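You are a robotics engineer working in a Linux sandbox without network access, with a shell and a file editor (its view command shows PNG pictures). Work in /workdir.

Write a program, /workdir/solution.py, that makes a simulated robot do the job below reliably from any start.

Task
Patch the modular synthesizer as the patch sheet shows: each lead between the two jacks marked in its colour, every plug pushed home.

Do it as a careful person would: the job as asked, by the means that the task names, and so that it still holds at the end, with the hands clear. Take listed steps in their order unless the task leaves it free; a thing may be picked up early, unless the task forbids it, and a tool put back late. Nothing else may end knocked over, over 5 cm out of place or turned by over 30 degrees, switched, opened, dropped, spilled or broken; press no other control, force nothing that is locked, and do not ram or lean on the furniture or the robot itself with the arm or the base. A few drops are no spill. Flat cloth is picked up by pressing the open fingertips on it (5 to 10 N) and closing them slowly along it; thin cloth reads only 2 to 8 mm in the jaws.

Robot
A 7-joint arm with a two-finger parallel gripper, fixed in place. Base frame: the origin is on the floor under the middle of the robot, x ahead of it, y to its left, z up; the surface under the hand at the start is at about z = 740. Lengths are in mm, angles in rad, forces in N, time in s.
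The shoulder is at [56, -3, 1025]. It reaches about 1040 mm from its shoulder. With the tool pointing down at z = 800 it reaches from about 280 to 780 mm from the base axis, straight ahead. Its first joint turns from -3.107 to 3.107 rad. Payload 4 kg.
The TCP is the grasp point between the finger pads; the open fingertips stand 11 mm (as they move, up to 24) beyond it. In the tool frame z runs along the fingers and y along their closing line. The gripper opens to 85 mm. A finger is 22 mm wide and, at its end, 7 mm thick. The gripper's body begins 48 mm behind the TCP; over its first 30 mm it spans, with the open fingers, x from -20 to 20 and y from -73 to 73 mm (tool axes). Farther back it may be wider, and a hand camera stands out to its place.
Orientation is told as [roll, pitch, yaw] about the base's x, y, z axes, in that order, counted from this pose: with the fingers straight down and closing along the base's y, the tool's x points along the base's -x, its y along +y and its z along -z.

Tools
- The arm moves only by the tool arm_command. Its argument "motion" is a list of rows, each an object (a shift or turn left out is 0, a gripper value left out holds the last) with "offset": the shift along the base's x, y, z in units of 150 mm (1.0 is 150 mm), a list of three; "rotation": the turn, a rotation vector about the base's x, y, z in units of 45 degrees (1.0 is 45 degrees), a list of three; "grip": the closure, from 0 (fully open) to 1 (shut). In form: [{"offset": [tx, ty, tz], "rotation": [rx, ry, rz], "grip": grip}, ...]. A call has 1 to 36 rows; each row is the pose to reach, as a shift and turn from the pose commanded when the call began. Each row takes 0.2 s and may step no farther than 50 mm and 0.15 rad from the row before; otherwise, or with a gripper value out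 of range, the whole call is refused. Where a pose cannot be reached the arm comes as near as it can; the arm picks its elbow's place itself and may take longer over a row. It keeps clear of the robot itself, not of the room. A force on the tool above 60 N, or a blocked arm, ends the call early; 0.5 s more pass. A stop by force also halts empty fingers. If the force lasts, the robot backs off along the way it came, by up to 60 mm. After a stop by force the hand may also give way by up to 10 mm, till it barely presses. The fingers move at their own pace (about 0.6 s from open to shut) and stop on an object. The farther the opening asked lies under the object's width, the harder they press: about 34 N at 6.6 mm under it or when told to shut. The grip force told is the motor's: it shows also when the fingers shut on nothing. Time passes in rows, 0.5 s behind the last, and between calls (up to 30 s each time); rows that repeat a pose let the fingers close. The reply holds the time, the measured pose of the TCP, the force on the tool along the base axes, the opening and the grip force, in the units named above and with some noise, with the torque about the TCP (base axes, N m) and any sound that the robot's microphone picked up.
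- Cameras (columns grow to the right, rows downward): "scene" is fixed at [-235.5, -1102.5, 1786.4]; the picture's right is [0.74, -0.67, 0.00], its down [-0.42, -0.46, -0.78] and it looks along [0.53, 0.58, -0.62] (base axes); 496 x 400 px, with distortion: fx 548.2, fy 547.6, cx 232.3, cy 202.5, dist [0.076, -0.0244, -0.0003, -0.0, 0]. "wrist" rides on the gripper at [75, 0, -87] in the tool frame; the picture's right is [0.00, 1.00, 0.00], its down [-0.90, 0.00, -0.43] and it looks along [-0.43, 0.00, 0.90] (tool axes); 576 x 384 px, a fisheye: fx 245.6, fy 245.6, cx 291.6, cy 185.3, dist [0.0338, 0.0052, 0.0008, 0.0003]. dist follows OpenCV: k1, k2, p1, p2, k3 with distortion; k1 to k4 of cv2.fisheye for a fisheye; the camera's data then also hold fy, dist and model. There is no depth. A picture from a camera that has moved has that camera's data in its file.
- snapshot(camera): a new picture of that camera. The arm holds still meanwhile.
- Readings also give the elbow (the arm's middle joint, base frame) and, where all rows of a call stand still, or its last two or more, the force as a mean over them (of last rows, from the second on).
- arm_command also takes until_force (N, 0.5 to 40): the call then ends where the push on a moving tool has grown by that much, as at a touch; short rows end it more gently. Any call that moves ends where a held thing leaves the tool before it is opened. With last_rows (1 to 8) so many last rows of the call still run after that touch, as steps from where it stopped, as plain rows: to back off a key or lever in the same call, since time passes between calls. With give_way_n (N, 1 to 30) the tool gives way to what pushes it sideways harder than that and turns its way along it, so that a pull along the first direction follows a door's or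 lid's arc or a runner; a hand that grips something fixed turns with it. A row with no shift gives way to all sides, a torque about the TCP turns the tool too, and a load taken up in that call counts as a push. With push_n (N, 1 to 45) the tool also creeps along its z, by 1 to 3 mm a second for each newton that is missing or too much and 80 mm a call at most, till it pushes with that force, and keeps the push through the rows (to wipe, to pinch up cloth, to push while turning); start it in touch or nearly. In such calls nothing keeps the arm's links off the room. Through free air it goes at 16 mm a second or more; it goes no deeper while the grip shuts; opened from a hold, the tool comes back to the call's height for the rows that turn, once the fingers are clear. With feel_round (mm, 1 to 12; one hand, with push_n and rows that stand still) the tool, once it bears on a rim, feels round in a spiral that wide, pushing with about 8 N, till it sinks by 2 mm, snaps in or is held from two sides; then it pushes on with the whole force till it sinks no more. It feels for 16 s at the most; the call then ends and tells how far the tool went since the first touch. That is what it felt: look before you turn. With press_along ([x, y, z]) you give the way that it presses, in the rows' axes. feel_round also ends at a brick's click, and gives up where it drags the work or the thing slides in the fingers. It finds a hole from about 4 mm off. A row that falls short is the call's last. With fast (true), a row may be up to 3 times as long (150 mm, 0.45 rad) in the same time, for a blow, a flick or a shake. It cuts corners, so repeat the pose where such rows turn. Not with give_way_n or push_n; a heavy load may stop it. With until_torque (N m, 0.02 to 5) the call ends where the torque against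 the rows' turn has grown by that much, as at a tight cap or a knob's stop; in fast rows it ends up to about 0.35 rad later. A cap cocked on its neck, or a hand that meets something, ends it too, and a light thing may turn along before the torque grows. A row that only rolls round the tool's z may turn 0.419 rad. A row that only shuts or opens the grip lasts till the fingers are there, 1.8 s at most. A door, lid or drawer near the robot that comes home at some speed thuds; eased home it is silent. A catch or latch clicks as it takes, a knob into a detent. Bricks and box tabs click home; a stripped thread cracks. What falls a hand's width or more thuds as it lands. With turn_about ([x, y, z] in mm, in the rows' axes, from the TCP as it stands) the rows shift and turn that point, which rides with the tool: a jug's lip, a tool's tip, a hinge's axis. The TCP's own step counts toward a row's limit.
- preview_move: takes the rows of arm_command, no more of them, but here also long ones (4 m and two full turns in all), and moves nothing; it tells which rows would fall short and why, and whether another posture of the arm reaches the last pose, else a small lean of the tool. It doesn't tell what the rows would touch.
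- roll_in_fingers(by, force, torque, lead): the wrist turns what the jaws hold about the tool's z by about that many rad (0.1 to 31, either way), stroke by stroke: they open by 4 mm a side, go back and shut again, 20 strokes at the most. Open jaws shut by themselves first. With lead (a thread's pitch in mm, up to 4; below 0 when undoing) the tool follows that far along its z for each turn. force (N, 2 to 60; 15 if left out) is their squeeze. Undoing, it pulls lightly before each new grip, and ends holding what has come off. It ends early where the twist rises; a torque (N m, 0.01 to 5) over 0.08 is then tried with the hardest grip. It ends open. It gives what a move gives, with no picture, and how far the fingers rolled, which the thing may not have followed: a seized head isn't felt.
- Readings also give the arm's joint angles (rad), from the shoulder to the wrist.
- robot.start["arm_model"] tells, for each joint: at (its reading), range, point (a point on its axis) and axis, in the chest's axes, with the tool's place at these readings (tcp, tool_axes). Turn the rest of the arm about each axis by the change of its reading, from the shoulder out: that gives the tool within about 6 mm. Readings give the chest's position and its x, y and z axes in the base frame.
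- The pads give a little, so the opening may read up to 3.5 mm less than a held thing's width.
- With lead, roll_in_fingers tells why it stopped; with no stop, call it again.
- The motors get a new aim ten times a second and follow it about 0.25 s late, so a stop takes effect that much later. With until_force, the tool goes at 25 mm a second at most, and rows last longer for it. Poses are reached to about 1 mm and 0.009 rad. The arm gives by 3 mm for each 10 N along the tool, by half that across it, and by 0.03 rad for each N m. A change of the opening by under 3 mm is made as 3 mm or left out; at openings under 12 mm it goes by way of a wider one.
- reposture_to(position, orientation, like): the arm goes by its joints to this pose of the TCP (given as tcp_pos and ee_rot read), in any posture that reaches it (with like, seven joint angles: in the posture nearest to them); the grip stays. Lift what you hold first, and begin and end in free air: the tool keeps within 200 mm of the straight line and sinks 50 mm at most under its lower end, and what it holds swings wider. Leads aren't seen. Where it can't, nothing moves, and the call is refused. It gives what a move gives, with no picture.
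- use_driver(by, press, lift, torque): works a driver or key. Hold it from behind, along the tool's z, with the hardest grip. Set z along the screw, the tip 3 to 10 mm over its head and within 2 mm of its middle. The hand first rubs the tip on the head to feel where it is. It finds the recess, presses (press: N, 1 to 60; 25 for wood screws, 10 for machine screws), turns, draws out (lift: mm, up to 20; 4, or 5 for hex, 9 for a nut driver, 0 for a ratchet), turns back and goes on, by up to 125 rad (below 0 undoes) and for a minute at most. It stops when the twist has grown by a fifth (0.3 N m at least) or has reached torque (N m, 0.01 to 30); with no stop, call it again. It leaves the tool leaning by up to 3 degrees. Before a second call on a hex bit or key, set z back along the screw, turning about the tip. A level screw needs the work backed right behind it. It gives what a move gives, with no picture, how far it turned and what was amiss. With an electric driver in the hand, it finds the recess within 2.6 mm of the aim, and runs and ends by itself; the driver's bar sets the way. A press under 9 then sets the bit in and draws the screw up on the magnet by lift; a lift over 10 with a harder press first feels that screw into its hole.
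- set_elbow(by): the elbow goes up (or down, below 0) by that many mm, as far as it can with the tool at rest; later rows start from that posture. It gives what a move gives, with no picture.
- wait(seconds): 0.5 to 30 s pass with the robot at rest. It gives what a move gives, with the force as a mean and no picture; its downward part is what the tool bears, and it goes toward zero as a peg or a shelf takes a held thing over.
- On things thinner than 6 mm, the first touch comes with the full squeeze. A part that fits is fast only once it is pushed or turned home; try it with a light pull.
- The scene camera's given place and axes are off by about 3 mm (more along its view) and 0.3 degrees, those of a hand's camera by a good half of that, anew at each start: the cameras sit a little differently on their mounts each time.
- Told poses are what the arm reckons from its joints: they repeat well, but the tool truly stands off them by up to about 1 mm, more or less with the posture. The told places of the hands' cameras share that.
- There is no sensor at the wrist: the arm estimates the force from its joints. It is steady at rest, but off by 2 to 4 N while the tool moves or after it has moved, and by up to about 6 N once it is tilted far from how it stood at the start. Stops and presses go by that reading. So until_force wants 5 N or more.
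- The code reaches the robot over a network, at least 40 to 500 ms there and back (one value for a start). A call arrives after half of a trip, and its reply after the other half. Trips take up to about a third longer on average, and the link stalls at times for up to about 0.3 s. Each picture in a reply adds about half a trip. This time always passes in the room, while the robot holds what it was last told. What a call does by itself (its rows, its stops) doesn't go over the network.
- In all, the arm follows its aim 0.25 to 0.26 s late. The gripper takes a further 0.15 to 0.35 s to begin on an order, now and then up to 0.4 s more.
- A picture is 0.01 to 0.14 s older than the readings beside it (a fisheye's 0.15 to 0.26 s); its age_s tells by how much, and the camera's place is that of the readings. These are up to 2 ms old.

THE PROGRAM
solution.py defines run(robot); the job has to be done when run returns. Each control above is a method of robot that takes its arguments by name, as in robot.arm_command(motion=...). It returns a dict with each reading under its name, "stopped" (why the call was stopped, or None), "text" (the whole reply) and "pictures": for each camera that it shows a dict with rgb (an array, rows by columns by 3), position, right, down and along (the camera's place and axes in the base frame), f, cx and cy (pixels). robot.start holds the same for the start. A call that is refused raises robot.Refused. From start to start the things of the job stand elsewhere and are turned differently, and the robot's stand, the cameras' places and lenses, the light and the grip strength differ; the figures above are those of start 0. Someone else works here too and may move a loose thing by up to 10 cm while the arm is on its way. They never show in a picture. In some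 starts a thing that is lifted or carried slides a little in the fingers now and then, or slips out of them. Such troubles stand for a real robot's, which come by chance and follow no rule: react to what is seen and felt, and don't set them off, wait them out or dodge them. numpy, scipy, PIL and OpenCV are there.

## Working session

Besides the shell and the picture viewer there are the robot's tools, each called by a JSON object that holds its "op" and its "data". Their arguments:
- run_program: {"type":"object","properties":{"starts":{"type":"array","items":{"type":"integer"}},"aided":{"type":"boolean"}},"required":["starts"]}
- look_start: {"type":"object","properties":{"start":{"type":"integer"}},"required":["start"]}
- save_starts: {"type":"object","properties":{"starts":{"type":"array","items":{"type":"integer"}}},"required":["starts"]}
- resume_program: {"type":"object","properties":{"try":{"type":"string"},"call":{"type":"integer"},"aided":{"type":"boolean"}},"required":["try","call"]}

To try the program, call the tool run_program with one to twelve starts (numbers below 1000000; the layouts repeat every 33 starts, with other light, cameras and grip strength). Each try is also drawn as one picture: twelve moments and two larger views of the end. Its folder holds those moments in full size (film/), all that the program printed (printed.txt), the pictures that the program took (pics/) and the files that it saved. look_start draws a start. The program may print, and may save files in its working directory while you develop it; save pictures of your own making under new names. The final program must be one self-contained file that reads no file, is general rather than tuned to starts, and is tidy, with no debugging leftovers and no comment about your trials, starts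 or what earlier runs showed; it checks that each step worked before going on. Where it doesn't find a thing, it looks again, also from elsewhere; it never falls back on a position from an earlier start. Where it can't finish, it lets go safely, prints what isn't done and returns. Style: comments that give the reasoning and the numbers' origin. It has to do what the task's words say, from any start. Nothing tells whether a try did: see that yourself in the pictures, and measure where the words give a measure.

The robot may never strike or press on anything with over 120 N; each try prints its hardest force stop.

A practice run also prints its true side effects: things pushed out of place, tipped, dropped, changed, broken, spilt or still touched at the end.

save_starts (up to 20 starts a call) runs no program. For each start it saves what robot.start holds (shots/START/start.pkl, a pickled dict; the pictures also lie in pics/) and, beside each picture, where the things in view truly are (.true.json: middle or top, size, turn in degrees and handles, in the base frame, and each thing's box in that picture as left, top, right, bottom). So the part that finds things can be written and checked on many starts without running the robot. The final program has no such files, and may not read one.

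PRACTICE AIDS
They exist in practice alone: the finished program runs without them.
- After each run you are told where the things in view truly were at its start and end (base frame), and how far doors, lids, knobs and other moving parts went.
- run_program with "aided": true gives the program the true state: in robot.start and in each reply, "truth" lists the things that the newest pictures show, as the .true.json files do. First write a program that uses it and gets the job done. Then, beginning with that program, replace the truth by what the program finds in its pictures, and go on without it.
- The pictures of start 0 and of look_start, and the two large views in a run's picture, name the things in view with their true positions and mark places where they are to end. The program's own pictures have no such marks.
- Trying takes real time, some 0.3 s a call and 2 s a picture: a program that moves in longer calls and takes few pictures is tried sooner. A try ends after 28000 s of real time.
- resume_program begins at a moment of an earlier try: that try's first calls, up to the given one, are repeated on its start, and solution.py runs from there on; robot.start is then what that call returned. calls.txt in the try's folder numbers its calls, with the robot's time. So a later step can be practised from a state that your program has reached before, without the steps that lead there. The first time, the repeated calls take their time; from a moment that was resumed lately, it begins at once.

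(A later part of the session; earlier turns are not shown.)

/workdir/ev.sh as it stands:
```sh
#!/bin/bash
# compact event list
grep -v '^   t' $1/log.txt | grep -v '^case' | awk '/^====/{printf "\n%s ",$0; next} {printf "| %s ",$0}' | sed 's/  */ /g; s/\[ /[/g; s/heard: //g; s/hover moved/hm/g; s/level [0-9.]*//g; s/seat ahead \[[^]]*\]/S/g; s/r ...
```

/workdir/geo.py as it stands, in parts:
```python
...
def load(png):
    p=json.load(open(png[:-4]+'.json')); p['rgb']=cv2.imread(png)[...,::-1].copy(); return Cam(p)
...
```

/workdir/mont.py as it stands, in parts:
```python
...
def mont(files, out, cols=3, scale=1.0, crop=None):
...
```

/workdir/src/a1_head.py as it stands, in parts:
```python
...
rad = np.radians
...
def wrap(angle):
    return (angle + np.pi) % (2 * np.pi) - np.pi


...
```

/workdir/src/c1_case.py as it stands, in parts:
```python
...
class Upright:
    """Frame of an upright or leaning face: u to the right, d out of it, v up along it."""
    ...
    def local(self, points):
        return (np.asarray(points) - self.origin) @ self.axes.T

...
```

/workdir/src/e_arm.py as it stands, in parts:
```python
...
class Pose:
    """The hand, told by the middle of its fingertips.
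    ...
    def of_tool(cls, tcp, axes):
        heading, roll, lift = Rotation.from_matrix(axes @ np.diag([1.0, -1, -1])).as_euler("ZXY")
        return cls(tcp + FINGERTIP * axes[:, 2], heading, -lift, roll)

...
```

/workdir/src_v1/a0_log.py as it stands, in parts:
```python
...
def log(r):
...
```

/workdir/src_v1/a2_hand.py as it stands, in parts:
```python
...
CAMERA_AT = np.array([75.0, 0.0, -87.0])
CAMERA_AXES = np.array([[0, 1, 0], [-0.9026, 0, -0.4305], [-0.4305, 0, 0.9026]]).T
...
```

View /workdir/runs/016_start35/film.png

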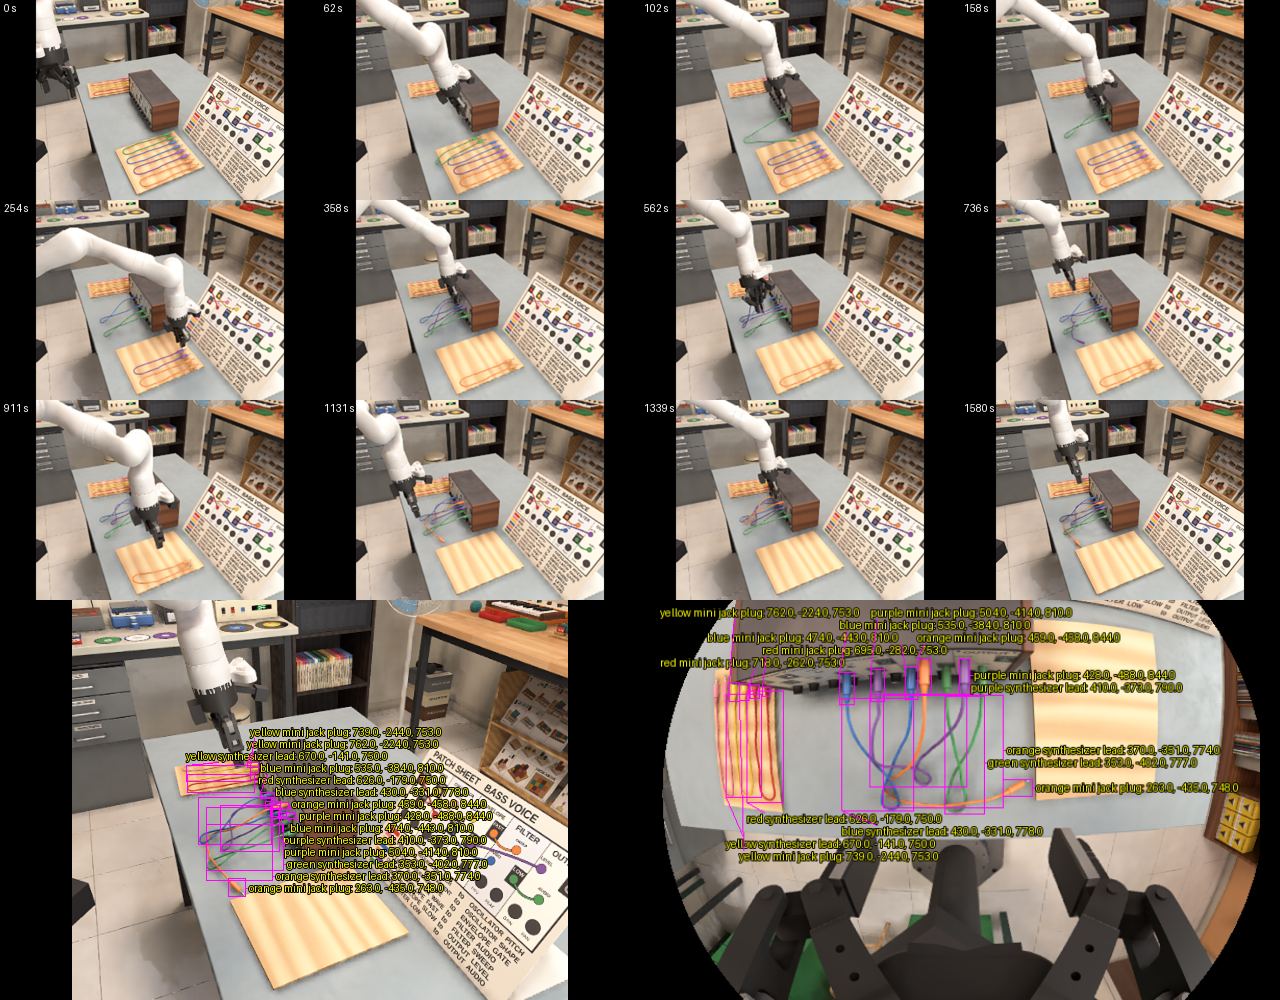

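```bash
cd /workdir && ./ev.sh runs/016_start45 | cut -c1-2200 | sed 's/| S F [^|]*//g; s/| touch [^|]*//g'; ./ev.sh runs/016_start102 | cut -c1-2200 | sed 's/| S F [^|]*//g; s/| touch [^|]*//g'
```

```text
| sheet 0.90 [369. -157. 740.] | [6, 4, 2, -2, 5, 0, 3, 1, -7, -4, -6, -3, -5, -1] 
==== jack 6 green | found green [234. -63.] -4 [264. -61.] -4 | drag [228. 13. 754.] to [254. 84. 754.] | pinched 2.7 | found green [240. 7.] 10 [264. -6.] 6 | hm 2.3 | TROUBLE a finger came down on something | gap 6 None 0.43 | found green [239. 8.] 9 [263. -4.] 6 | hm 2.5 | TROUBLE a finger came down on something | gap 6 None 0.43 | found green [240. 8.] 10 [265. -5.] 5 | drag [248. 54. 754.] to [253. 84. 754.] | pinched 3.2 | found green [241. 36.] 6 [265. 14.] 7 | hm 2.0 | picked w=10.5 m [3.8 -0.3 21.6] | slip -0.4 w=10.5 | felt 6 depth 7.1 off [1.9 -7.1 -0.3] 
==== jack 4 green | found green [245. 29.] -30 | hm 0.8 | picked w=10.5 m [3.6 -0. 21.9] | slip -0.9 w=10.5 | felt 4 depth 6.8 off [2.1 -6.8 -0.4] 
==== jack 2 blue | found blue [292. -56.] -1 [322. -57.] -4 | hm 2.3 | picked w=10.5 m [3.3 0.2 22.2] | slip -1.2 w=10.5 | felt 2 depth 7.2 off [2. -7.2 -0.9] 
==== jack -2 blue | found blue [277. 3.] -45 | hm 0.6 | picked w=11.1 m [4. -0.3 22. ] | slip -0.7 w=11.1 | felt -2 depth 6.5 off [1.9 -6.5 -0.7] 
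==== jack 5 purple | found purple [350. -55.] -4 [380. -53.] -4 | hm 2.4 | picked w=10.8 m [3.5 0.3 21.7] | TROUBLE stopped in row 6: the held thing left the tool; the commanded pose is now the measured one | gap 5 None 0.44 | found purple [351. -64.] -12 [380. -53.] -6 | drag [333. 11. 754.] to [347. 38. 754.] | pinched 3.2 | found purple [346. -39.] -2 [379. -46.] -6 | hm 2.0 | picked w=10.5 m [3.6 1.1 22. ] | slip -0.4 w=10.5 | felt 5 depth 7.0 off [1.2 -7. -0.2] 
==== jack 0 purple | found purple [217. 90.] -43 | drag [184. 123. 754.] to [151. 153. 754.] | pinched 2.7 | found purple [188. 123.] -46 | drag [152. 153. 754.] to [128. 170. 754.] | pinched 2.4 | found purple [182. 149.] -61 | hm 0.7 | picked w=10.5 m [3.5 0.5 22. ] | slip 0.3 w=10.8 | felt 0 depth 2.4 off [1.8 -2.4 2.2] | slip 0.3 w=10.5 | felt 0 depth 2.0 off [2.1 -2. 2.6] | TROUBLE the purple plug did not find its jack | gap 0 None 0.37 | found purple [183. 148.] -61 | hm 0.7 | picked w=11.1 m [3.9 -0.4 22. ] | slip 0.3 w=11.1 | felt 0 depth 1.6 off [1.6 -1.6 5.6] | slip 0.3 w=10.5 | felt 0 depth 2.7 off [2.4 -2.7 7.6] | TROUBLE the purple plug did not find its jack | gap 0 None 0.36 | found purple [185. 142.] -57 | drag [144. 163. 754.] to [116. 173. 754.] | pinched 2.4 | found purple [166. 162.] -66 | hm 0.7 | picked w=10.5 m [3.6 -0.6 22.1] | slip 0.3 w=10.5 | felt 0 depth 1.5 off [2.2 -1.5 4.8] | slip 0.3 w=10.5 | felt 0 depth 1.5 off [2.5 -1.5 5.4] | TROUBLE the purple plug did not find its jack | gap 0 None 0.37 | found purple [186. 160.] -46 | drag [148. 185. 754.] to [120. 194. 754.] | pinched 2.4 | found purple [207. 193.] -144 | drag [175. 159. 754.] to [148. 147. 754.] | pinched 2.4 | found purple [187. 175.] -116 | hm 1.0 | picked w=10.8 m [3.2 0.4 21.8] | slip 0.6 w=10.8 | felt 0 depth 4.0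 off [1.5 -4. 6. ] | slip 0.3 w=10.5 | felt 0 depth 2.6 off [-0.9 -2.6 1.5] | TROUBLE the purple plug did not find its jack | gap 0 None 0.36 | found purple [189. 183.] -78 | drag [143. 187. 754.] to [114. 180. 754.] | pinched 2.4 | found purple [162. 181.] -79 | hm 0.5 | picked w=11.1 m [3.8 -0.4 22. ] | slip 1.6 w=10.5 | felt 0 depth 1.0 off [1.8 -1. 3. ] | slip 1.6 w=10.5 | felt 0 depth 1.6 off [1.9 -1.6 2.9] | TROUBLE the purple plug did not find its jack | gap 0 None 0.37 | found purple [165. 178.] -73 | hm 0.8 | picked w=10.8 m [3. -0.1 21.7] | slip 0.6 w=10.8 | felt 0 depth 0.8 off [2.2 -0.8 2.9] | slip 0.6 w=10.8 | felt 0 depth 0.9 off [2.5 -0.9 7.2] | TROUBLE the purple plug did not find its jack 
==== check | gap -7 None 0.40 | gap -6 None 0.24 | gap -5 None 0.45 | gap -4 None 0.48 | gap -3 None 0.21 | gap -2 -0.25 0.05 | gap -1 None 0.46 | gap 0 None 0.38 | gap 1 None 0.35 | gap 2 0.25 0.07 | gap 3 None 0.34 | gap 4 -1.0 0.13 | gap 5 0.0 0.11 | gap 6 0.5 0.11 
| sheet 0.90 [408. -133. 740.] | [6, 4, 2, -2, 5, 0, 3, 1, -7, -4, -6, -3, -5, -1] 
==== jack 6 green | found green [227. -32.] 3 [256. -33.] 3 | drag [229. 15. 754.] to [240. 59. 754.] | pinched 2.8 | found green [227. 10.] 8 [257. -5.] 6 | hm 1.2 | picked w=10.4 m [3.8 0.3 22.1] | slip -0.2 w=10.4 | felt 6 depth 9.8 off [2.8 -9.8 -1.8] 
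==== jack 4 green | found green [235. 24.] -23 | drag [193. 123. 754.] to [195. 153. 754.] | pinched 2.8 | found green [228. 48.] -31 | hm 2.4 | picked w=10.9 m [3. -0.2 22.1] | slip 0.1 w=10.4 | felt 4 depth 10.8 off [3.4 -10.8 -1.8] 
==== jack 2 blue | found blue [284. -36.] 3 [314. -37.] 3 | hm 1.2 | picked w=10.9 m [2.2 -0.3 22. ] | slip -0.9 w=10.4 | room 2.6 lean [10. 20.] | felt 2 depth 9.6 off [2.9 -9.6 -0.8] 
==== jack -2 blue | found blue [281. 8.] -46 | hm 2.7 | picked w=10.4 m [3.3 -0.1 22.2] | slip -0.2 w=10.4 | felt -2 depth 9.4 off [2.9 -9.4 -1.6] 
==== jack 5 purple | found purple [342. -38.] 3 [372. -39.] 3 | hm 1.5 | picked w=10.4 m [3.1 0.3 22. ] | slip -0.7 w=10.4 | felt 5 depth 9.6 off [3.3 -9.6 -1.7] 
==== jack 0 purple | found purple [201. 105.] -35 | drag [171. 141. 754.] to [150. 163. 754.] | pinched 3.1 | found purple [190. 130.] -46 | hm 4.2 | picked w=10.4 m [3.5 0. 22. ] | slip 0.6 w=10.4 | felt 0 depth 8.8 off [3.1 -8.8 -2.1] 
==== jack 3 orange | found orange [401. -39.] 3 [430. -40.] 3 | hm 2.4 | picked w=10.4 m [3.2 -0.2 22.1] | slip -0.2 w=10.4 | felt 3 depth 9.8 off [3.1 -9.8 -1.8] 
==== jack 1 orange | found orange [221. 113.] -51 | drag [184. 141. 754.] to [159. 158. 754.] | pinched 2.8 | found orange [196. 132.] -54 | hm 3.8 | picked w=10.4 m [3.8 -0.5 21.9] | slip 0.8 w=10.4 | felt 1 depth 4.6 off [2.6 -4.6 1.3] | slip 0.6 w=10.4 | felt 1 depth 4.4 off [3.4 -4.4 3.3] | TROUBLE the orange plug did not find its jack | gap 1 None 0.43 | found orange [194. 129.] -56 | hm 3.5 | picked w=10.4 m [3.6 -0.9 22. ] | slip 0.8 w=10.4 | felt 1 depth 5.1 off [3. -5.1 4. ] | TROUBLE the orange plug did not snap home | gap 1 None 0.42 | found orange [-21. 43.] 26 | TROUBLE no way to take a orange plug | gap 1 None 0.42 | found orange [-21. 43.] 26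 | TROUBLE no way to take a orange plug | gap 1 None 0.42 | found orange [-21. 43.] 28 | TROUBLE no way to take a orange plug | gap 1 None 0.43 | found orange [-1. 76.] -145 | TROUBLE no way to take a orange plug 
==== check | gap -7 None 0.49 | gap -6 None 0.31 | gap -5 None 0.50 | gap -4 None 0.59 | gap -3 None 0.27 | gap -2 2.0 0.04 | gap -1 None 0.54 | gap 0 2.75 0.01 | gap 1 None 0.45 | gap 2 2.75 0.03 | gap 3 2.25 0.03 | gap 4 1.5 0.02 | gap 5 2.25 0.01 | gap 6 2.0 0.02 
```

```bash
cd /workdir && ./ev.sh runs/016_start64 | cut -c1-1500 | sed 's/| S F [^|]*//g; s/| touch [^|]*//g'; grep -n -B22 -A8 'felt 0 depth 3.8' runs/016_start35/log.txt | cut -c1-330
```

```text
| sheet 0.89 [415. -184. 740.] | [6, 4, 2, -2, 5, 0, 3, 1, -7, -4, -6, -3, -5, -1] 
==== jack 6 green | found green [238. -64.] -3 [268. -62.] -3 | drag [233. 13. 754.] to [244. 87. 754.] | pinched 2.8 | found green [238. 9.] 3 [266. -11.] 4 | hm 0.8 | picked w=10.3 m [3.1 -0.2 22.5] | TROUBLE stopped in row 8: the held thing left the tool; the commanded pose is now the measured one | gap 6 None 0.36 | found green [264. -4.] -22 | hm 0.7 | picked w=10.3 m [3.1 -0.4 21.9] | slip -0.9 w=10.3 | felt 6 depth 8.3 off [-1.1 -8.3 -1.1] 
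==== jack 4 green | TROUBLE no loose green plug was found | gap 4 None 0.35 | TROUBLE no loose green plug was found | gap 4 None 0.36 | TROUBLE no loose green plug was found | gap 4 None 0.36 | TROUBLE no loose green plug was found | gap 4 None 0.37 | TROUBLE no loose green plug was found | gap 4 None 0.37 | TROUBLE no loose green plug was found 
==== check | gap -7 None 0.49 | gap -6 None 0.32 | gap -5 None 0.48 | gap -4 None 0.59 | gap -3 None 0.29 | gap -2 None 0.34 | gap -1 None 0.50 | gap 0 None 0.38 | gap 1 None 0.46 | gap 2 None 0.32 | gap 3 None 0.44 | gap 4 None 0.35 | gap 5 None 0.42 | gap 6 1.0 0.03 
194-   t=310.2 p=[299.3, -424.5, 779.7] f=[-1.2, -0.3, 0.8] w=2.4 j=[-0.8, 0.7, 0.3, 1.8, -0.3, 0.6, -0.3]  
195-   t=311.5 p=[299.2, -424.7, 779.7] f=[-1.3, -0.2, 0.8] w=18.3 j=[-0.8, 0.7, 0.3, 1.8, -0.3, 0.6, -0.3]  mean force: [-1.28, -0.27, 0.78]
196-   t=313.7 p=[299.0, -424.2, 929.9] f=[-2.0, 0.2, 1.3] w=18.3 j=[-0.8, 0.5, 0.4, 1.6, -0.2, 1.0, -0.4]  
197-   t=317.2 p=[236.6, -409.5, 936.8] f=[-0.9, 0.8, 1.5] w=85.2 j=[-1.1, 0.3, 0.2, 1.9, -0.2, 0.8, 0.6]  
198-found purple [193. 115.] -44
199-   t=321.4 p=[295.2, -467.3, 929.2] f=[-1.4, 0.5, 1.4] w=17.7 j=[-0.8, 0.5, 0.4, 1.6, -0.2, 0.9, -0.3]  
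200-   t=323.4 p=[294.9, -467.5, 804.9] f=[-1.1, 1.0, 2.3] w=17.7 j=[-0.8, 0.7, 0.3, 1.7, -0.3, 0.6, -0.3]  
201-hover moved 1.1
202-   t=325.3 p=[293.7, -467.3, 775.2] f=[-2.3, 0.5, 0.9] w=17.7 j=[-0.9, 0.8, 0.3, 1.8, -0.3, 0.5, -0.2]  
203-   t=327.2 p=[294.1, -466.9, 765.6] f=[-1.7, 0.1, 1.7] w=17.7 j=[-0.9, 0.8, 0.3, 1.8, -0.3, 0.5, -0.2] stopped in row 5: the force on the tool changed by as much as was asked; the commanded pose now lies on the row's line, as far along as the tool got stopped in row 5: the force on the tool changed by as much as was asked; t
204-touch -0.4 level 740.0
205-   t=328.1 p=[294.4, -467.6, 765.7] f=[-0.6, 0.8, 1.4] w=17.7 j=[-0.9, 0.8, 0.3, 1.8, -0.3, 0.5, -0.3]  
206-   t=329.4 p=[294.5, -467.6, 765.9] f=[-0.3, 0.7, 1.6] w=10.8 j=[-0.9, 0.8, 0.3, 1.8, -0.3, 0.5, -0.3]  mean force: [-0.22, 0.78, 1.49]
207-picked w=10.8 rise -0.4 middle [ 3.2 -0.3 21.7] tilt 10 roll 0
208-   t=331.4 p=[294.4, -467.7, 929.1] f=[-1.5, 0.2, 0.4] w=10.8 j=[-0.8, 0.5, 0.4, 1.6, -0.2, 0.9, -0.3]  
209-   t=333.9 p=[344.5, -406.7, 929.2] f=[-0.6, 0.3, -0.2] w=10.8 j=[-0.9, 0.4, 0.2, 1.7, -0.1, 0.8, 0.3]  
210-case 0.90 [ 513.8 -422. ] -45.77
211-slip 0.3 w=10.8
212-room 3.0 lean [10.  0.]
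213-   t=336.4 p=[481.4, -390.0, 913.3] f=[-2.0, 0.6, -0.3] w=10.8 j=[-0.6, 0.6, 0.2, 1.4, -0.1, 0.9, 0.0]  
214-   t=341.0 p=[484.4, -394.1, 830.3] f=[-0.9, 0.6, 0.9] w=10.8 j=[-0.7, 0.7, 0.2, 1.5, -0.1, 0.7, 0.1]  
215-   t=358.5 p=[491.4, -401.0, 833.7] f=[2.7, 12.7, -5.2] w=10.8 j=[-0.7, 0.8, 0.2, 1.4, -0.1, 0.8, 0.1]  mean force: [-6.57, 5.98, 1.03] the tool went since the first touch: [3.1, -3.6, 2.8]
216:felt 0 depth 3.8 off [ 0.8 -3.8  1. ] 
217-   t=361.4 p=[478.6, -402.4, 935.5] f=[-1.1, 0.2, -0.4] w=10.5 j=[-0.6, 0.6, 0.2, 1.4, -0.1, 0.9, 0.0]  
218-TROUBLE the arm fell short of its aim
219-   t=365.7 p=[294.6, -467.2, 790.8] f=[-2.0, 0.2, 0.4] w=10.5 j=[-0.8, 0.7, 0.3, 1.8, -0.3, 0.5, -0.2]  
220-   t=367.7 p=[294.9, -467.2, 766.6] f=[0.2, 0.0, 0.6] w=10.5 j=[-0.9, 0.8, 0.3, 1.8, -0.3, 0.5, -0.2]  
221-   t=369.0 p=[295.0, -467.0, 766.6] f=[0.2, 0.0, 0.8] w=18.3 j=[-0.8, 0.8, 0.3, 1.8, -0.3, 0.5, -0.2]  mean force: [0.24, 0.05, 0.82]
222-   t=371.8 p=[295.2, -466.7, 928.0] f=[-1.6, 1.2, 0.5] w=18.3 j=[-0.8, 0.5, 0.4, 1.6, -0.2, 0.9, -0.3]  
223-   t=373.5 p=[294.4, -467.3, 929.6] f=[-1.7, 0.9, -0.2] w=18.3 j=[-0.8, 0.5, 0.4, 1.6, -0.2, 0.9, -0.3]  mean force: [-1.54, 1.22, 0.45]
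224-   t=374.4 p=[294.5, -467.2, 929.4] f=[-1.7, 1.0, -0.2] w=18.3 j=[-0.8, 0.5, 0.4, 1.6, -0.2, 0.9, -0.3]  mean force: [-1.7, 1.0, -0.19]
```

```bash
cd /workdir && cat lib.py mont.py; ls runs/016_start45/pics | head -5; ls runs/016_start45/pics | wc -l; head -20 runs/016_start45/calls.txt; grep -c snapshot runs/016_start45/calls.txt
```

```text
import glob,pickle,json,time,os
exec(''.join(open(f).read() for f in sorted(glob.glob('/workdir/src/*.py'))))
def loadpic(png):
    p=json.load(open(png[:-4]+'.json')); p['rgb']=cv2.imread(png)[...,::-1].copy(); return p
def save(f,im): cv2.imwrite(f,np.ascontiguousarray(np.clip(im,0,255).astype(np.uint8)[...,::-1]) if im.ndim==3 else np.clip(im,0,255).astype(np.uint8))
from mont import mont
np.set_printoptions(suppress=True,precision=2,linewidth=200)
import sys, cv2, numpy as np
def mont(files, out, cols=3, scale=1.0, crop=None):
    ims=[]
    for f in files:
        im=cv2.imread(f) if isinstance(f,str) else f
        if crop: im=im[crop[1]:crop[3],crop[0]:crop[2]]
        im=cv2.resize(im,None,fx=scale,fy=scale,interpolation=cv2.INTER_CUBIC)
        ims.append(im)
    h=max(i.shape[0] for i in ims); w=max(i.shape[1] for i in ims)
    rows=(len(ims)+cols-1)//cols
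    M=np.zeros((rows*h,cols*w,3),np.uint8)
    for k,i in enumerate(ims):
        M[k//cols*h:k//cols*h+i.shape[0],k%cols*w:k%cols*w+i.shape[1]]=i
    cv2.imwrite(out,M)
if __name__=='__main__':
    mont(sys.argv[4:],sys.argv[1],int(sys.argv[2]),float(sys.argv[3]))
000_scene.json
000_scene.png
000_wrist.json
000_wrist.png
004_wrist.json
146
1 18.1 s reposture_to
2 19.1 s arm_command
3 19.2 s snapshot
4 32.4 s reposture_to
5 34.4 s arm_command
6 34.5 s snapshot
7 37.2 s arm_command
8 37.2 s snapshot
9 44.2 s arm_command
10 44.3 s snapshot
11 49.1 s arm_command
12 49.2 s snapshot
13 52.9 s arm_command
14 54.9 s arm_command
15 56.3 s arm_command
16 58.0 s arm_command
17 58.8 s arm_command
18 60.0 s arm_command
19 62.0 s arm_command
20 63.2 s arm_command
71
```

```bash
cd /workdir && cat > pl.py <<'EOF'
# list pictures of a run with the hand's place in the case frame
import sys,re
from lib import *
def case_of(run):
    c=[l for l in open(run+'/log.txt') if l.startswith('case')]
    m=re.findall(r'[-\d.]+',c[min(3,len(c)-1)])
    return Upright(float(m[1]),float(m[2]),rad(float(m[3])))
def pics(run):
    case=case_of(run); out=[]
    for f in sorted(glob.glob(run+'/pics/*_wrist.png'),key=lambda f:int(os.path.basename(f).split('_')[0])):
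        p=json.load(open(f[:-4]+'.json'))
        axes=np.array([p['right'],p['down'],p['along']]).T@CAMERA_AXES.T
        tcp=np.array(p['position'])-axes@CAMERA_AT
        pose=Pose.of_tool(tcp,axes)
        out.append((f,case.local(pose.tips),np.degrees(wrap(pose.heading-case.heading)),np.degrees(pose.tilt)))
    return out
if __name__=='__main__':
    for f,l,h,t in pics(sys.argv[1]):
        print(os.path.basename(f)[:3],l.round().astype(int).tolist(),round(h),round(t),end=' ; ')
EOF
python3 pl.py runs/016_start45
```

```text
000 [-278, 148, 1146] -139 0 ; 004 [404, 30, 1065] 0 50 ; 008 [-106, 122, 905] 0 10 ; 010 [-290, 34, 912] 0 10 ; 013 [321, 35, 913] 0 10 ; 015 [248, 24, 913] 0 10 ; 030 [241, 93, 913] 0 10 ; 034 [240, 11, 789] 10 10 ; 045 [127, 126, 904] 0 10 ; 047 [265, 79, 912] 0 10 ; 051 [239, 11, 790] 9 10 ; 062 [127, 125, 905] 0 10 ; 064 [264, 80, 912] 0 10 ; 078 [244, 122, 912] 0 10 ; 081 [241, 39, 790] 6 10 ; 090 [110, 125, 905] 0 10 ; 102 [265, 97, 912] 0 10 ; 106 [244, 33, 790] -30 10 ; 114 [110, 125, 905] 0 10 ; 126 [307, 27, 912] 0 10 ; 129 [292, -52, 790] -2 10 ; 137 [110, 124, 905] 0 10 ; 149 [322, 27, 912] 0 10 ; 152 [274, 5, 790] -45 10 ; 160 [110, 126, 905] 0 10 ; 173 [365, 32, 912] 0 10 ; 176 [350, -52, 791] -4 10 ; 188 [107, 124, 906] 0 10 ; 190 [381, 33, 912] 0 10 ; 202 [348, 45, 912] 0 10 ; 206 [346, -36, 790] -2 10 ; 213 [110, 124, 905] 0 10 ; 225 [380, 38, 912] 0 10 ; 227 [280, 65, 912] 0 10 ; 229 [216, 176, 912] 0 10 ; 241 [185, 205, 913] 0 10 ; 253 [165, 226, 912] 0 10 ; 256 [179, 151, 782] -61 10 ; 264 [111, 124, 905] 0 10 ; 270 [110, 124, 905] 0 10 ; 284 [0, 124, 905] 0 10 ; 286 [183, 234, 913] 0 10 ; 289 [181, 150, 781] -62 10 ; 297 [110, 125, 905] 0 11 ; 304 [102, 119, 907] 1 11 ; 317 [0, 117, 908] 0 11 ; 319 [183, 233, 912] 0 10 ;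 331 [158, 238, 912] 0 10 ; 334 [162, 163, 782] -65 10 ; 341 [110, 124, 905] 0 10 ; 348 [109, 124, 905] 0 10 ; 361 [-1, 124, 905] 0 10 ; 363 [166, 246, 912] 0 10 ; 375 [161, 258, 912] 0 10 ; 386 [184, 259, 913] 0 10 ; 390 [184, 175, 782] -116 10 ; 397 [110, 125, 905] 0 10 ; 404 [105, 119, 912] 1 11 ; 417 [1, 118, 909] 0 11 ; 419 [187, 260, 912] 0 10 ; 430 [159, 266, 912] 0 10 ; 433 [159, 183, 781] -79 10 ; 441 [109, 125, 905] 0 10 ; 447 [110, 124, 905] 0 10 ; 460 [3, 119, 907] 0 11 ; 462 [161, 266, 912] 0 10 ; 465 [162, 179, 782] -73 10 ; 472 [109, 124, 905] 0 10 ; 479 [110, 123, 905] 0 10 ; 491 [-106, 123, 905] 0 10 ; 493 [0, 125, 905] 0 10 ; 495 [107, 125, 905] 0 10 ; 
```

```bash
cd /workdir && R=runs/016_start45/pics; python3 - <<'EOF'
from mont import mont
R='runs/016_start45/pics/'
mont([R+n+'_wrist.png' for n in ('206','256','289','334','433','465')],'v/a.png',3,2.0,(180,150,400,330))
mont([R+n+'_wrist.png' for n in ('160','213','264','270','297','304','441','479')],'v/b.png',4,3.0,(235,190,350,330))
EOF
```

```text
(no output)
```

View /workdir/v/a.png

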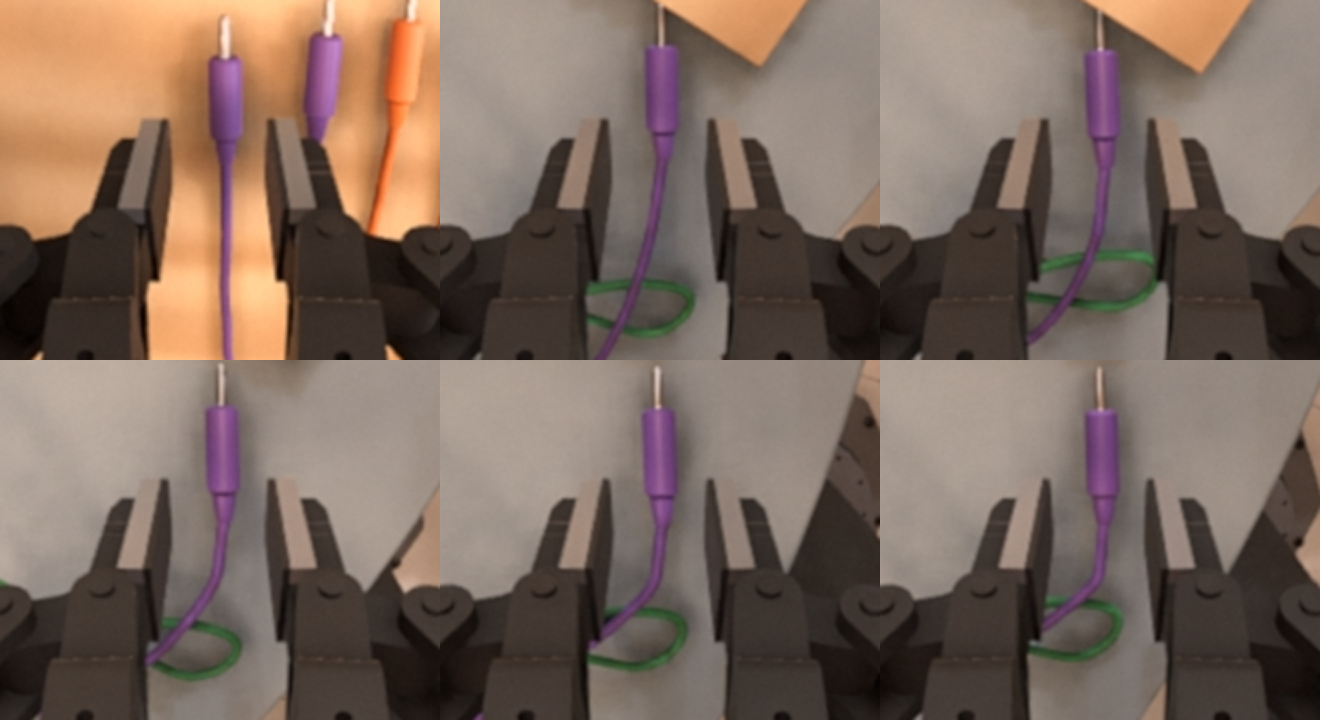

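View /workdir/v/b.png

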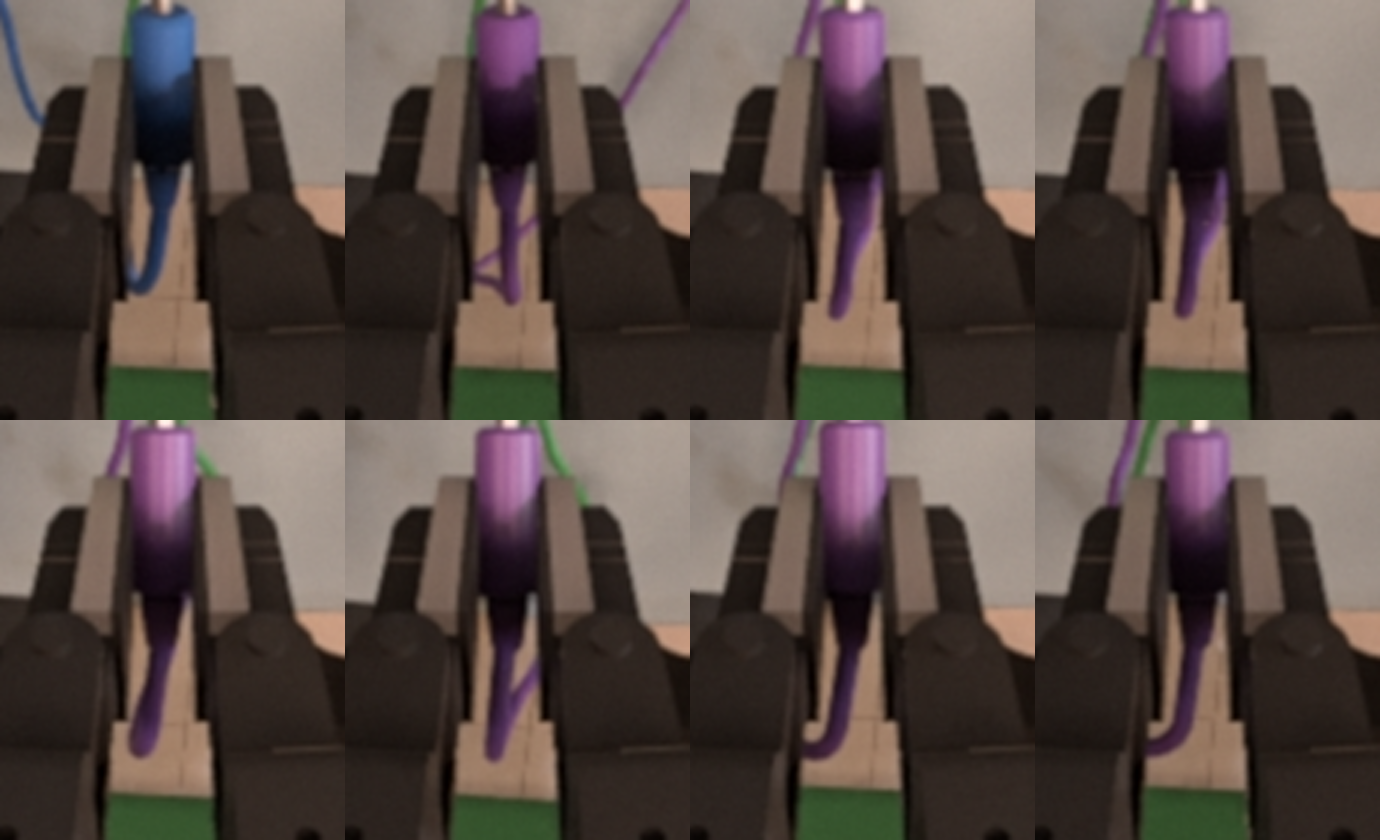

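```bash
cd /workdir && python3 pl.py runs/016_start64 | cut -c1-900; echo; python3 pl.py runs/016_start102 | rev | cut -c1-700 | rev; echo; grep -h -B3 'left the tool; the commanded pose is now the measured one$' runs/01[56]*/log.txt | grep -v TROUBLE | cut -c1-130; grep -c 'TROUBLE.*left the tool' runs/01[3456]*/log.txt
```

```text
000 [83, 221, 1144] -178 0 ; 004 [397, 36, 1066] 0 50 ; 008 [-112, 131, 905] 0 10 ; 011 [-291, 34, 912] 0 10 ; 014 [320, 34, 912] 0 10 ; 016 [252, 22, 913] 0 10 ; 030 [239, 94, 912] 0 10 ; 034 [237, 11, 789] 3 10 ; 049 [127, 125, 905] 0 10 ; 051 [266, 73, 912] 0 10 ; 055 [263, -1, 790] -22 10 ; 064 [110, 125, 905] 0 10 ; 077 [262, 80, 912] 0 10 ; 080 [180, 271, 913] 0 10 ; 082 [280, 64, 912] 0 10 ; 084 [108, 188, 912] 0 10 ; 087 [110, 174, 912] 0 10 ; 089 [400, 85, 912] 0 10 ; 091 [281, 204, 913] 0 10 ; 094 [-110, 174, 912] 0 10 ; 096 [300, -45, 912] 0 10 ; 099 [-280, 65, 912] 0 10 ; 101 [-400, 84, 912] 0 10 ; 108 [86, 125, 906] 0 10 ; 110 [263, 81, 911] 0 10 ; 112 [280, 63, 912] 0 10 ; 114 [107, 188, 913] 0 10 ; 117 [110, 175, 912] 0 10 ; 119 [399, 84, 912] 0 10 ; 121 [280, 203, 912] 0 10 ; 124 [-110, 175, 912] 0 10 ; 126 [300, -46, 912] 0 10 ; 128 [-281, 65, 912] 0 10 ; 131 [-400, 85, 


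   t=57.1 p=[216.8, -508.5, 777.6] f=[1.1, -1.6, 0.4] w=24.8 j=[-1.5, 0.8, -0.2, 1.7, -0.3, 0.6, 0.9]  
   t=58.6 p=[216.7, -508.5, 777.4] f=[1.1, -1.5, 0.4] w=10.9 j=[-1.5, 0.8, -0.2, 1.7, -0.3, 0.6, 0.9]  mean force: [1.1, -1.52, 0.
picked w=10.9 rise -0.4 level 748.0 middle [ 2.8  0.1 26.2] tilt 15 roll 8
   t=60.4 p=[204.3, -522.5, 910.0] f=[-0.3, -1.8, 1.5] w=0.0 j=[-1.5, 0.6, -0.1, 1.5, -0.3, 0.9, 0.8] stopped in row 6: the held t
--
   t=103.3 p=[434.1, 9.5, 832.3] f=[-0.1, 2.4, -1.1] w=10.6 j=[-0.1, 0.4, -0.2, 2.2, 0.3, 0.4, -0.6]  
   t=107.4 p=[448.6, 6.5, 833.7] f=[0.9, 2.2, -0.4] w=10.6 j=[-0.1, 0.5, -0.2, 2.1, 0.3, 0.4, -0.5] stopped in row 1: it sank and 
felt 6 depth 10.3 off [ -0.1 -10.3  -1.1] 
   t=110.2 p=[455.2, 4.1, 838.6] f=[-0.6, 0.8, 1.8] w=0.0 j=[-0.3, 0.5, -0.3, 2.1, 0.2, 0.4, -0.3] stopped in row 9: the held thin
--
   t=291.9 p=[94.9, -685.0, 775.3] f=[-0.8, 0.0, -1.1] w=24.8 j=[-1.6, 1.1, -0.1, 1.0, -0.1, 1.0, 0.8]  
   t=293.1 p=[95.0, -684.0, 775.3] f=[1.4, 0.9, -0.2] w=10.8 j=[-1.6, 1.1, -0.1, 1.0, -0.1, 1.0, 0.8]  mean force: [0.79, 0.72, -0
picked w=10.8 rise 1.0 middle [ 3.5  0.3 21.7] tilt 10 roll 0
   t=294.8 p=[95.0, -684.5, 909.1] f=[-1.4, -0.8, -1.2] w=0.0 j=[-1.6, 0.9, -0.1, 0.8, -0.1, 1.3, 0.8] stopped in row 6: the held 
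--
   t=76.5 p=[441.5, -451.7, 774.3] f=[-0.2, -0.9, 1.8] w=10.3 j=[-1.1, 0.9, -0.2, 1.4, -0.0, 0.7, 1.0]  mean force: [-0.11, -0.96,
picked w=10.3 rise -0.8 middle [ 3.1 -0.2 22.5] tilt 10 roll 0
   t=78.9 p=[402.5, -449.8, 929.4] f=[0.6, -0.4, -1.1] w=10.3 j=[-1.1, 0.6, -0.2, 1.4, -0.0, 1.0, 1.0]  
   t=81.0 p=[331.7, -318.4, 929.4] f=[0.3, -0.7, -0.3] w=0.0 j=[-1.2, 0.3, -0.2, 1.9, -0.1, 0.8, 1.0] stopped in row 8: the held t
runs/013_start33/log.txt:0
runs/014_start33/log.txt:0
runs/015_start33/log.txt:0
runs/015_start34/log.txt:1
runs/015_start44/log.txt:1
runs/015_start47/log.txt:0
runs/016_start102/log.txt:0
runs/016_start35/log.txt:0
runs/016_start44/log.txt:0
runs/016_start45/log.txt:1
runs/016_start64/log.txt:1
runs/016_start92/log.txt:0bash: rev: command not found
bash: rev: command not found
Exception ignored on flushing sys.stdout:
BrokenPipeError: [Errno 32] Broken pipe
```

```bash
cd /workdir && python3 - <<'EOF'
from mont import mont
import glob,os
R='runs/016_start64/pics/'
f=sorted(glob.glob('runs/016_start102/pics/*_wrist.png'))
print([os.path.basename(x)[:3] for x in f[-16:]])
mont([R+n+'_wrist.png' for n in ('049','051','064','087')]+[f[-6],f[-2]],'v/a.png',2,1.5,(70,0,510,260))
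EOF
```

```text
['317', '319', '321', '328', '330', '332', '334', '336', '338', '344', '346', '352', '355', '361', '363', '365']
```

View /workdir/v/a.png

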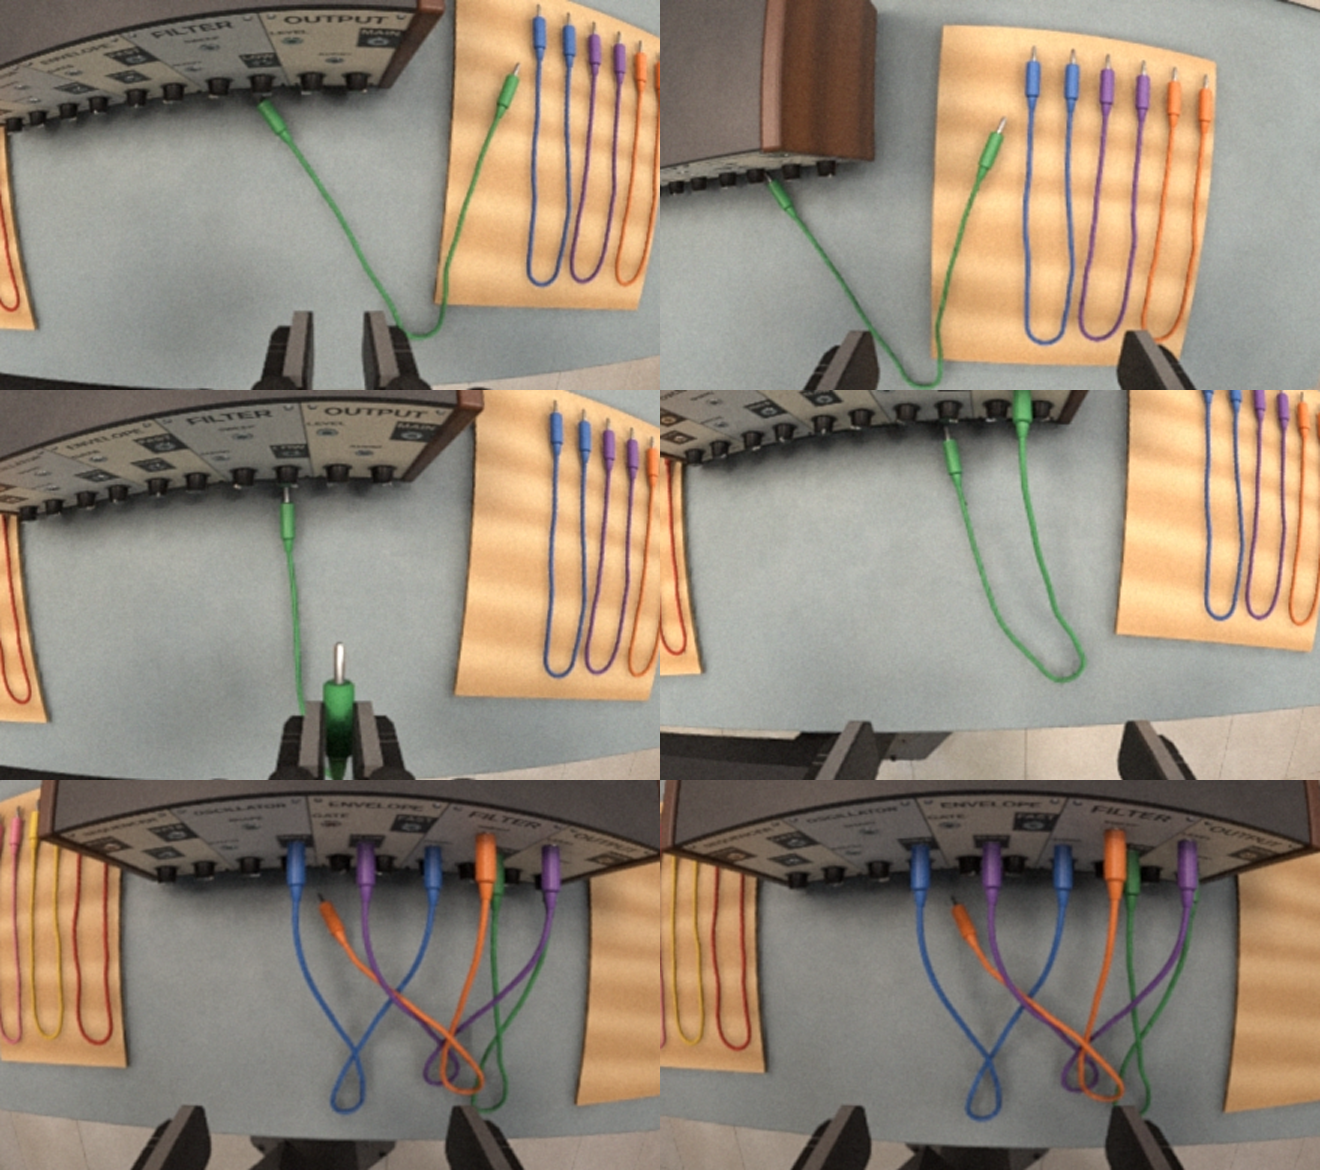

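```bash
cd /workdir && grep -B4 -A1 'TROUBLE a finger' runs/016_start45/log.txt | cut -c1-150; python3 pl.py runs/016_start35 | tr ';' '\n' | awk '$2+0>=0' | grep -E '\[(3[5-9][0-9]|4[0-9][0-9]),' | tr '\n' ';'
```

```text
   t=74.4 p=[118.2, -561.7, 782.9] f=[-0.7, -1.1, 0.0] w=25.1 j=[-1.7, 0.8, -0.2, 1.5, -0.0, 0.7, 1.0]  
   t=76.1 p=[118.1, -562.3, 777.4] f=[-0.6, 0.6, 0.9] w=25.1 j=[-1.7, 0.9, -0.2, 1.5, 0.0, 0.7, 1.0] stopped in row 5: the force on the tool changed b
touch 3.4 level 748.0
   t=76.9 p=[119.3, -562.0, 777.6] f=[-0.4, -0.9, 0.6] w=25.1 j=[-1.7, 0.9, -0.2, 1.5, 0.0, 0.7, 1.0]  
TROUBLE a finger came down on something
   t=77.7 p=[119.4, -561.7, 777.6] f=[-0.1, -1.1, 0.5] w=25.1 j=[-1.7, 0.9, -0.2, 1.5, 0.0, 0.7, 1.0]  mean force: [-0.21, -1.13, 0.52]
--
   t=92.4 p=[118.4, -562.4, 782.8] f=[0.4, 1.2, -0.3] w=24.8 j=[-1.7, 0.8, -0.2, 1.5, -0.0, 0.7, 1.0]  
   t=94.0 p=[118.1, -562.7, 777.3] f=[0.0, 1.0, -0.6] w=24.8 j=[-1.7, 0.8, -0.2, 1.5, -0.0, 0.7, 1.0] stopped in row 5: the force on the tool changed 
touch 3.3 level 748.0
   t=94.8 p=[120.1, -561.1, 777.4] f=[0.7, 0.7, -0.4] w=24.8 j=[-1.6, 0.8, -0.2, 1.5, -0.0, 0.7, 1.0]  
TROUBLE a finger came down on something
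   t=95.6 p=[120.0, -561.3, 777.4] f=[0.7, 0.6, -0.5] w=24.8 j=[-1.6, 0.8, -0.2, 1.5, -0.0, 0.7, 1.0]  mean force: [0.64, 0.67, -0.47]
 004 [406, 32, 1065] 0 50 ; 166 [360, 23, 912] 0 10 ; 379 [399, 19, 912] 0 10 ; 383 [415, 19, 912] 0 10 ; 387 [400, 123, 790] -170 10 ; 396 [401, 211, 911] 0 10 ; 401 [415, 20, 913] 0 10 ; 405 [399, 85, 912] 0 10 ; 416 [418, 48, 912] 0 10 ; 420 [414, 51, 913] 0 10 ; 425 [400, 84, 912] 0 10 ; 433 [415, 49, 913] 0 10 ; 445 [419, 49, 911] 0 10 ; 449 [385, 34, 912] 0 10 ; 454 [400, 84, 913] 0 10 ; 462 [415, 48, 913] 0 10 ; 474 [418, 49, 912] 0 10 ; 478 [413, 50, 913] 0 10 ; 483 [401, 84, 912] 0 10 ; 486 [386, -48, 789] 12 10 ; 503 [384, 32, 912] 0 10 ;
```

```bash
cd /workdir && cat t2.py data.py exp/common.py; ls exp; cat mk.sh ed.py
```

```text
from data import *
def case_corners(f): return np.array([f.point(u,d,z) for u in (-176,176) for d in (18,-135) for z in (740,890)])
BGR={'red':(0,0,255),'pink':(200,150,255),'yellow':(0,220,220),'orange':(0,128,255),'green':(0,200,0),'blue':(255,80,0),'purple':(200,0,160)}
def paint(g,only=None):
    im=np.zeros(g.rgb.shape,np.float32)+60*g.board[...,None]+20*g.seen[...,None]
    for c in BGR:
        if only in (None,c): im+=(g.share[c]*np.where(g.share[c]>.6,1,.5))[...,None]*np.array(BGR[c])
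    return im.clip(0,255).astype(np.uint8)
if __name__=='__main__':
  L=[]; G=[];B=[]
  for s in SS:
    P,f=true_plugs(s); V=survey(s)
    for i,cols in ((2,('red','yellow','pink')),(4,('green','blue','purple','orange'))):
        if i>=len(V): continue
        v=V[i]; t=time.time(); g=Ground(v,P[cols[1]][0][0]-50*f.inward,200,[case_corners(f)]); t1=time.time()-t
        im=paint(g)
        for c in cols:
            fs=g.plugs(c)
            for p in fs:
                for q in g.cable(c,p): cv2.circle(im,tuple(g.index(q.middle).round().astype(int)),1,(255,255,255),-1)
            ok=[min(p.distance(q-3*unit(h)) for q,h in P[c])<8 for p in fs]
            if sum(ok)!=2 or len(ok)!=2: print(s,c,ok)
            for *m,p in g.notes: (G if min(p.distance(q-3*unit(h)) for q,h in P[c])<8 else B).append([*map(float,m),list(TINTS).index(c),s])
            for p in fs:
                if g.cluttered(p.area(-15,9,8,21)) or g.cluttered(p.area(-15,9,-21,-8)) or g.cluttered(p.area(-20,14,-4,4),c): print('clutter',s,c,g.cluttered(p.area(-20,14,-4,4),c))
        if s in (3,8,16,11): L.append(im)
  G=np.array(G);B=np.array(B);B=B[B[:,4]>0]; print(t1,time.time()-t); print(G.min(0),G.max(0)); print(G[np.argsort(G[:,1])[:4]]); print(G[np.argsort(-G[:,2])[:4]]); B=B[(B[:,0]>.7)&(B[:,1]>.35)&(B[:,2]<.8)&(B[:,3]>.25)]; print(B)
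  mont(L,'v/s.png',4,1.1)
from lib import *
def true_plugs(s):
    T=json.load(open(f'shots/{s%33}/pics/000_scene.true.json'))['things']+json.load(open(f'shots/{s%33}/pics/000_wrist.true.json'))['things']
    x,y,h=pickle.load(open('cases.pkl','rb'))[s%33]; f=Upright(x,y,h)
    P={}
    for t in T:
        if 'plug' in t['name']:
            c=t['name'].split()[0]; p=np.array(t['centre'])+[0,0,.5]
            if not any(np.linalg.norm(p-q)<5 for q,_ in P.setdefault(c,[])): P[c].append((p,rad(t['yaw']+90)))
    for c in P: P[c].sort(key=lambda q:abs(f.local(q[0])[0]))
    for sg,order in ((1,('red','yellow','pink')),(-1,('green','blue','purple','orange'))):
        k=next(i for i,c in enumerate(order) if len(P.get(c,[]))==2); p,h=P[order[k]][0]; stp=(P[order[k]][1][0]-p)
        stp=30*sg*unit(h+np.pi/2)
        for i,c in enumerate(order):
            if len(P.get(c,[]))<2: P[c]=[(p+stp*(2*(i-k)+j),h) for j in (0,1)]
    return P,f
def survey(s):
    fs=sorted(glob.glob(f'runs/008_start{s}/pics/*wrist.png'))
    return [View(loadpic(p),85 if i==0 else 24) for i,p in enumerate(fs)]
SS=(0,1,3,5,8,11,14,16)

def topdown(v,centre,heading,w,h,z=753.5,res=1.0,img=None):
    a,b=np.meshgrid(np.arange(-w/2,w/2,1/res),np.arange(h/2,-h/2,-1/res))
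    pts=np.array([centre[0],centre[1],z])+a[...,None]*unit(heading-np.pi/2)+b[...,None]*unit(heading)
    return sample(v.rgb if img is None else img,v.pixel(pts))


def setup(robot):
    global arm, case, tip, show, at, HOLE
    arm = Arm(robot); arm.opening = 0
    case = Upright(493.6, -113.6, rad(0.69))
    tip = np.array([3.9, 0, 23.8]) + 28 * np.array([np.cos(rad(10)), 0, np.sin(rad(10))])
    HOLE = case.jack(6) + [0, -0.2, -1.0]
    def show(tag):
        p = arm.pose
        print(tag, "tip", (case.local(p.point(tip)) - [6 * PITCH, 0, LOW_Z]).round(1), "aim", (case.local(arm.aim.point(tip)) - [6 * PITCH, 0, LOW_Z]).round(1),
              "h/t/r", np.degrees([p.heading, p.tilt, p.roll]).round(1),
              "F", (arm.force @ case.axes.T).round(1), "T", arm.reply["wrist_torque"], "w", arm.width, arm.heard, (arm.reply["stopped"] or "")[:50])
    def at(depth, yaw=0, pitch=0, dz=0, du=0, roll=0):
        return Pose.placing(tip, HOLE + depth * case.inward + dz * UP + du * case.right, case.heading + rad(yaw), rad(10 + pitch), rad(roll))
common.py
e1.py
e2.py
e3.py
e4.py
#!/bin/bash
cd /workdir; cat src/*.py $1 > solution.py
def sub(path,a,b):
    s=open(path).read(); assert s.count(a)==1,(path,a[:60],s.count(a)); open(path,'w').write(s.replace(a,b))
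def between(path,a,b,new):
    s=open(path).read(); i=s.index(a); j=s.index(b,i) if b else len(s); open(path,'w').write(s[:i]+new+s[j:])
```

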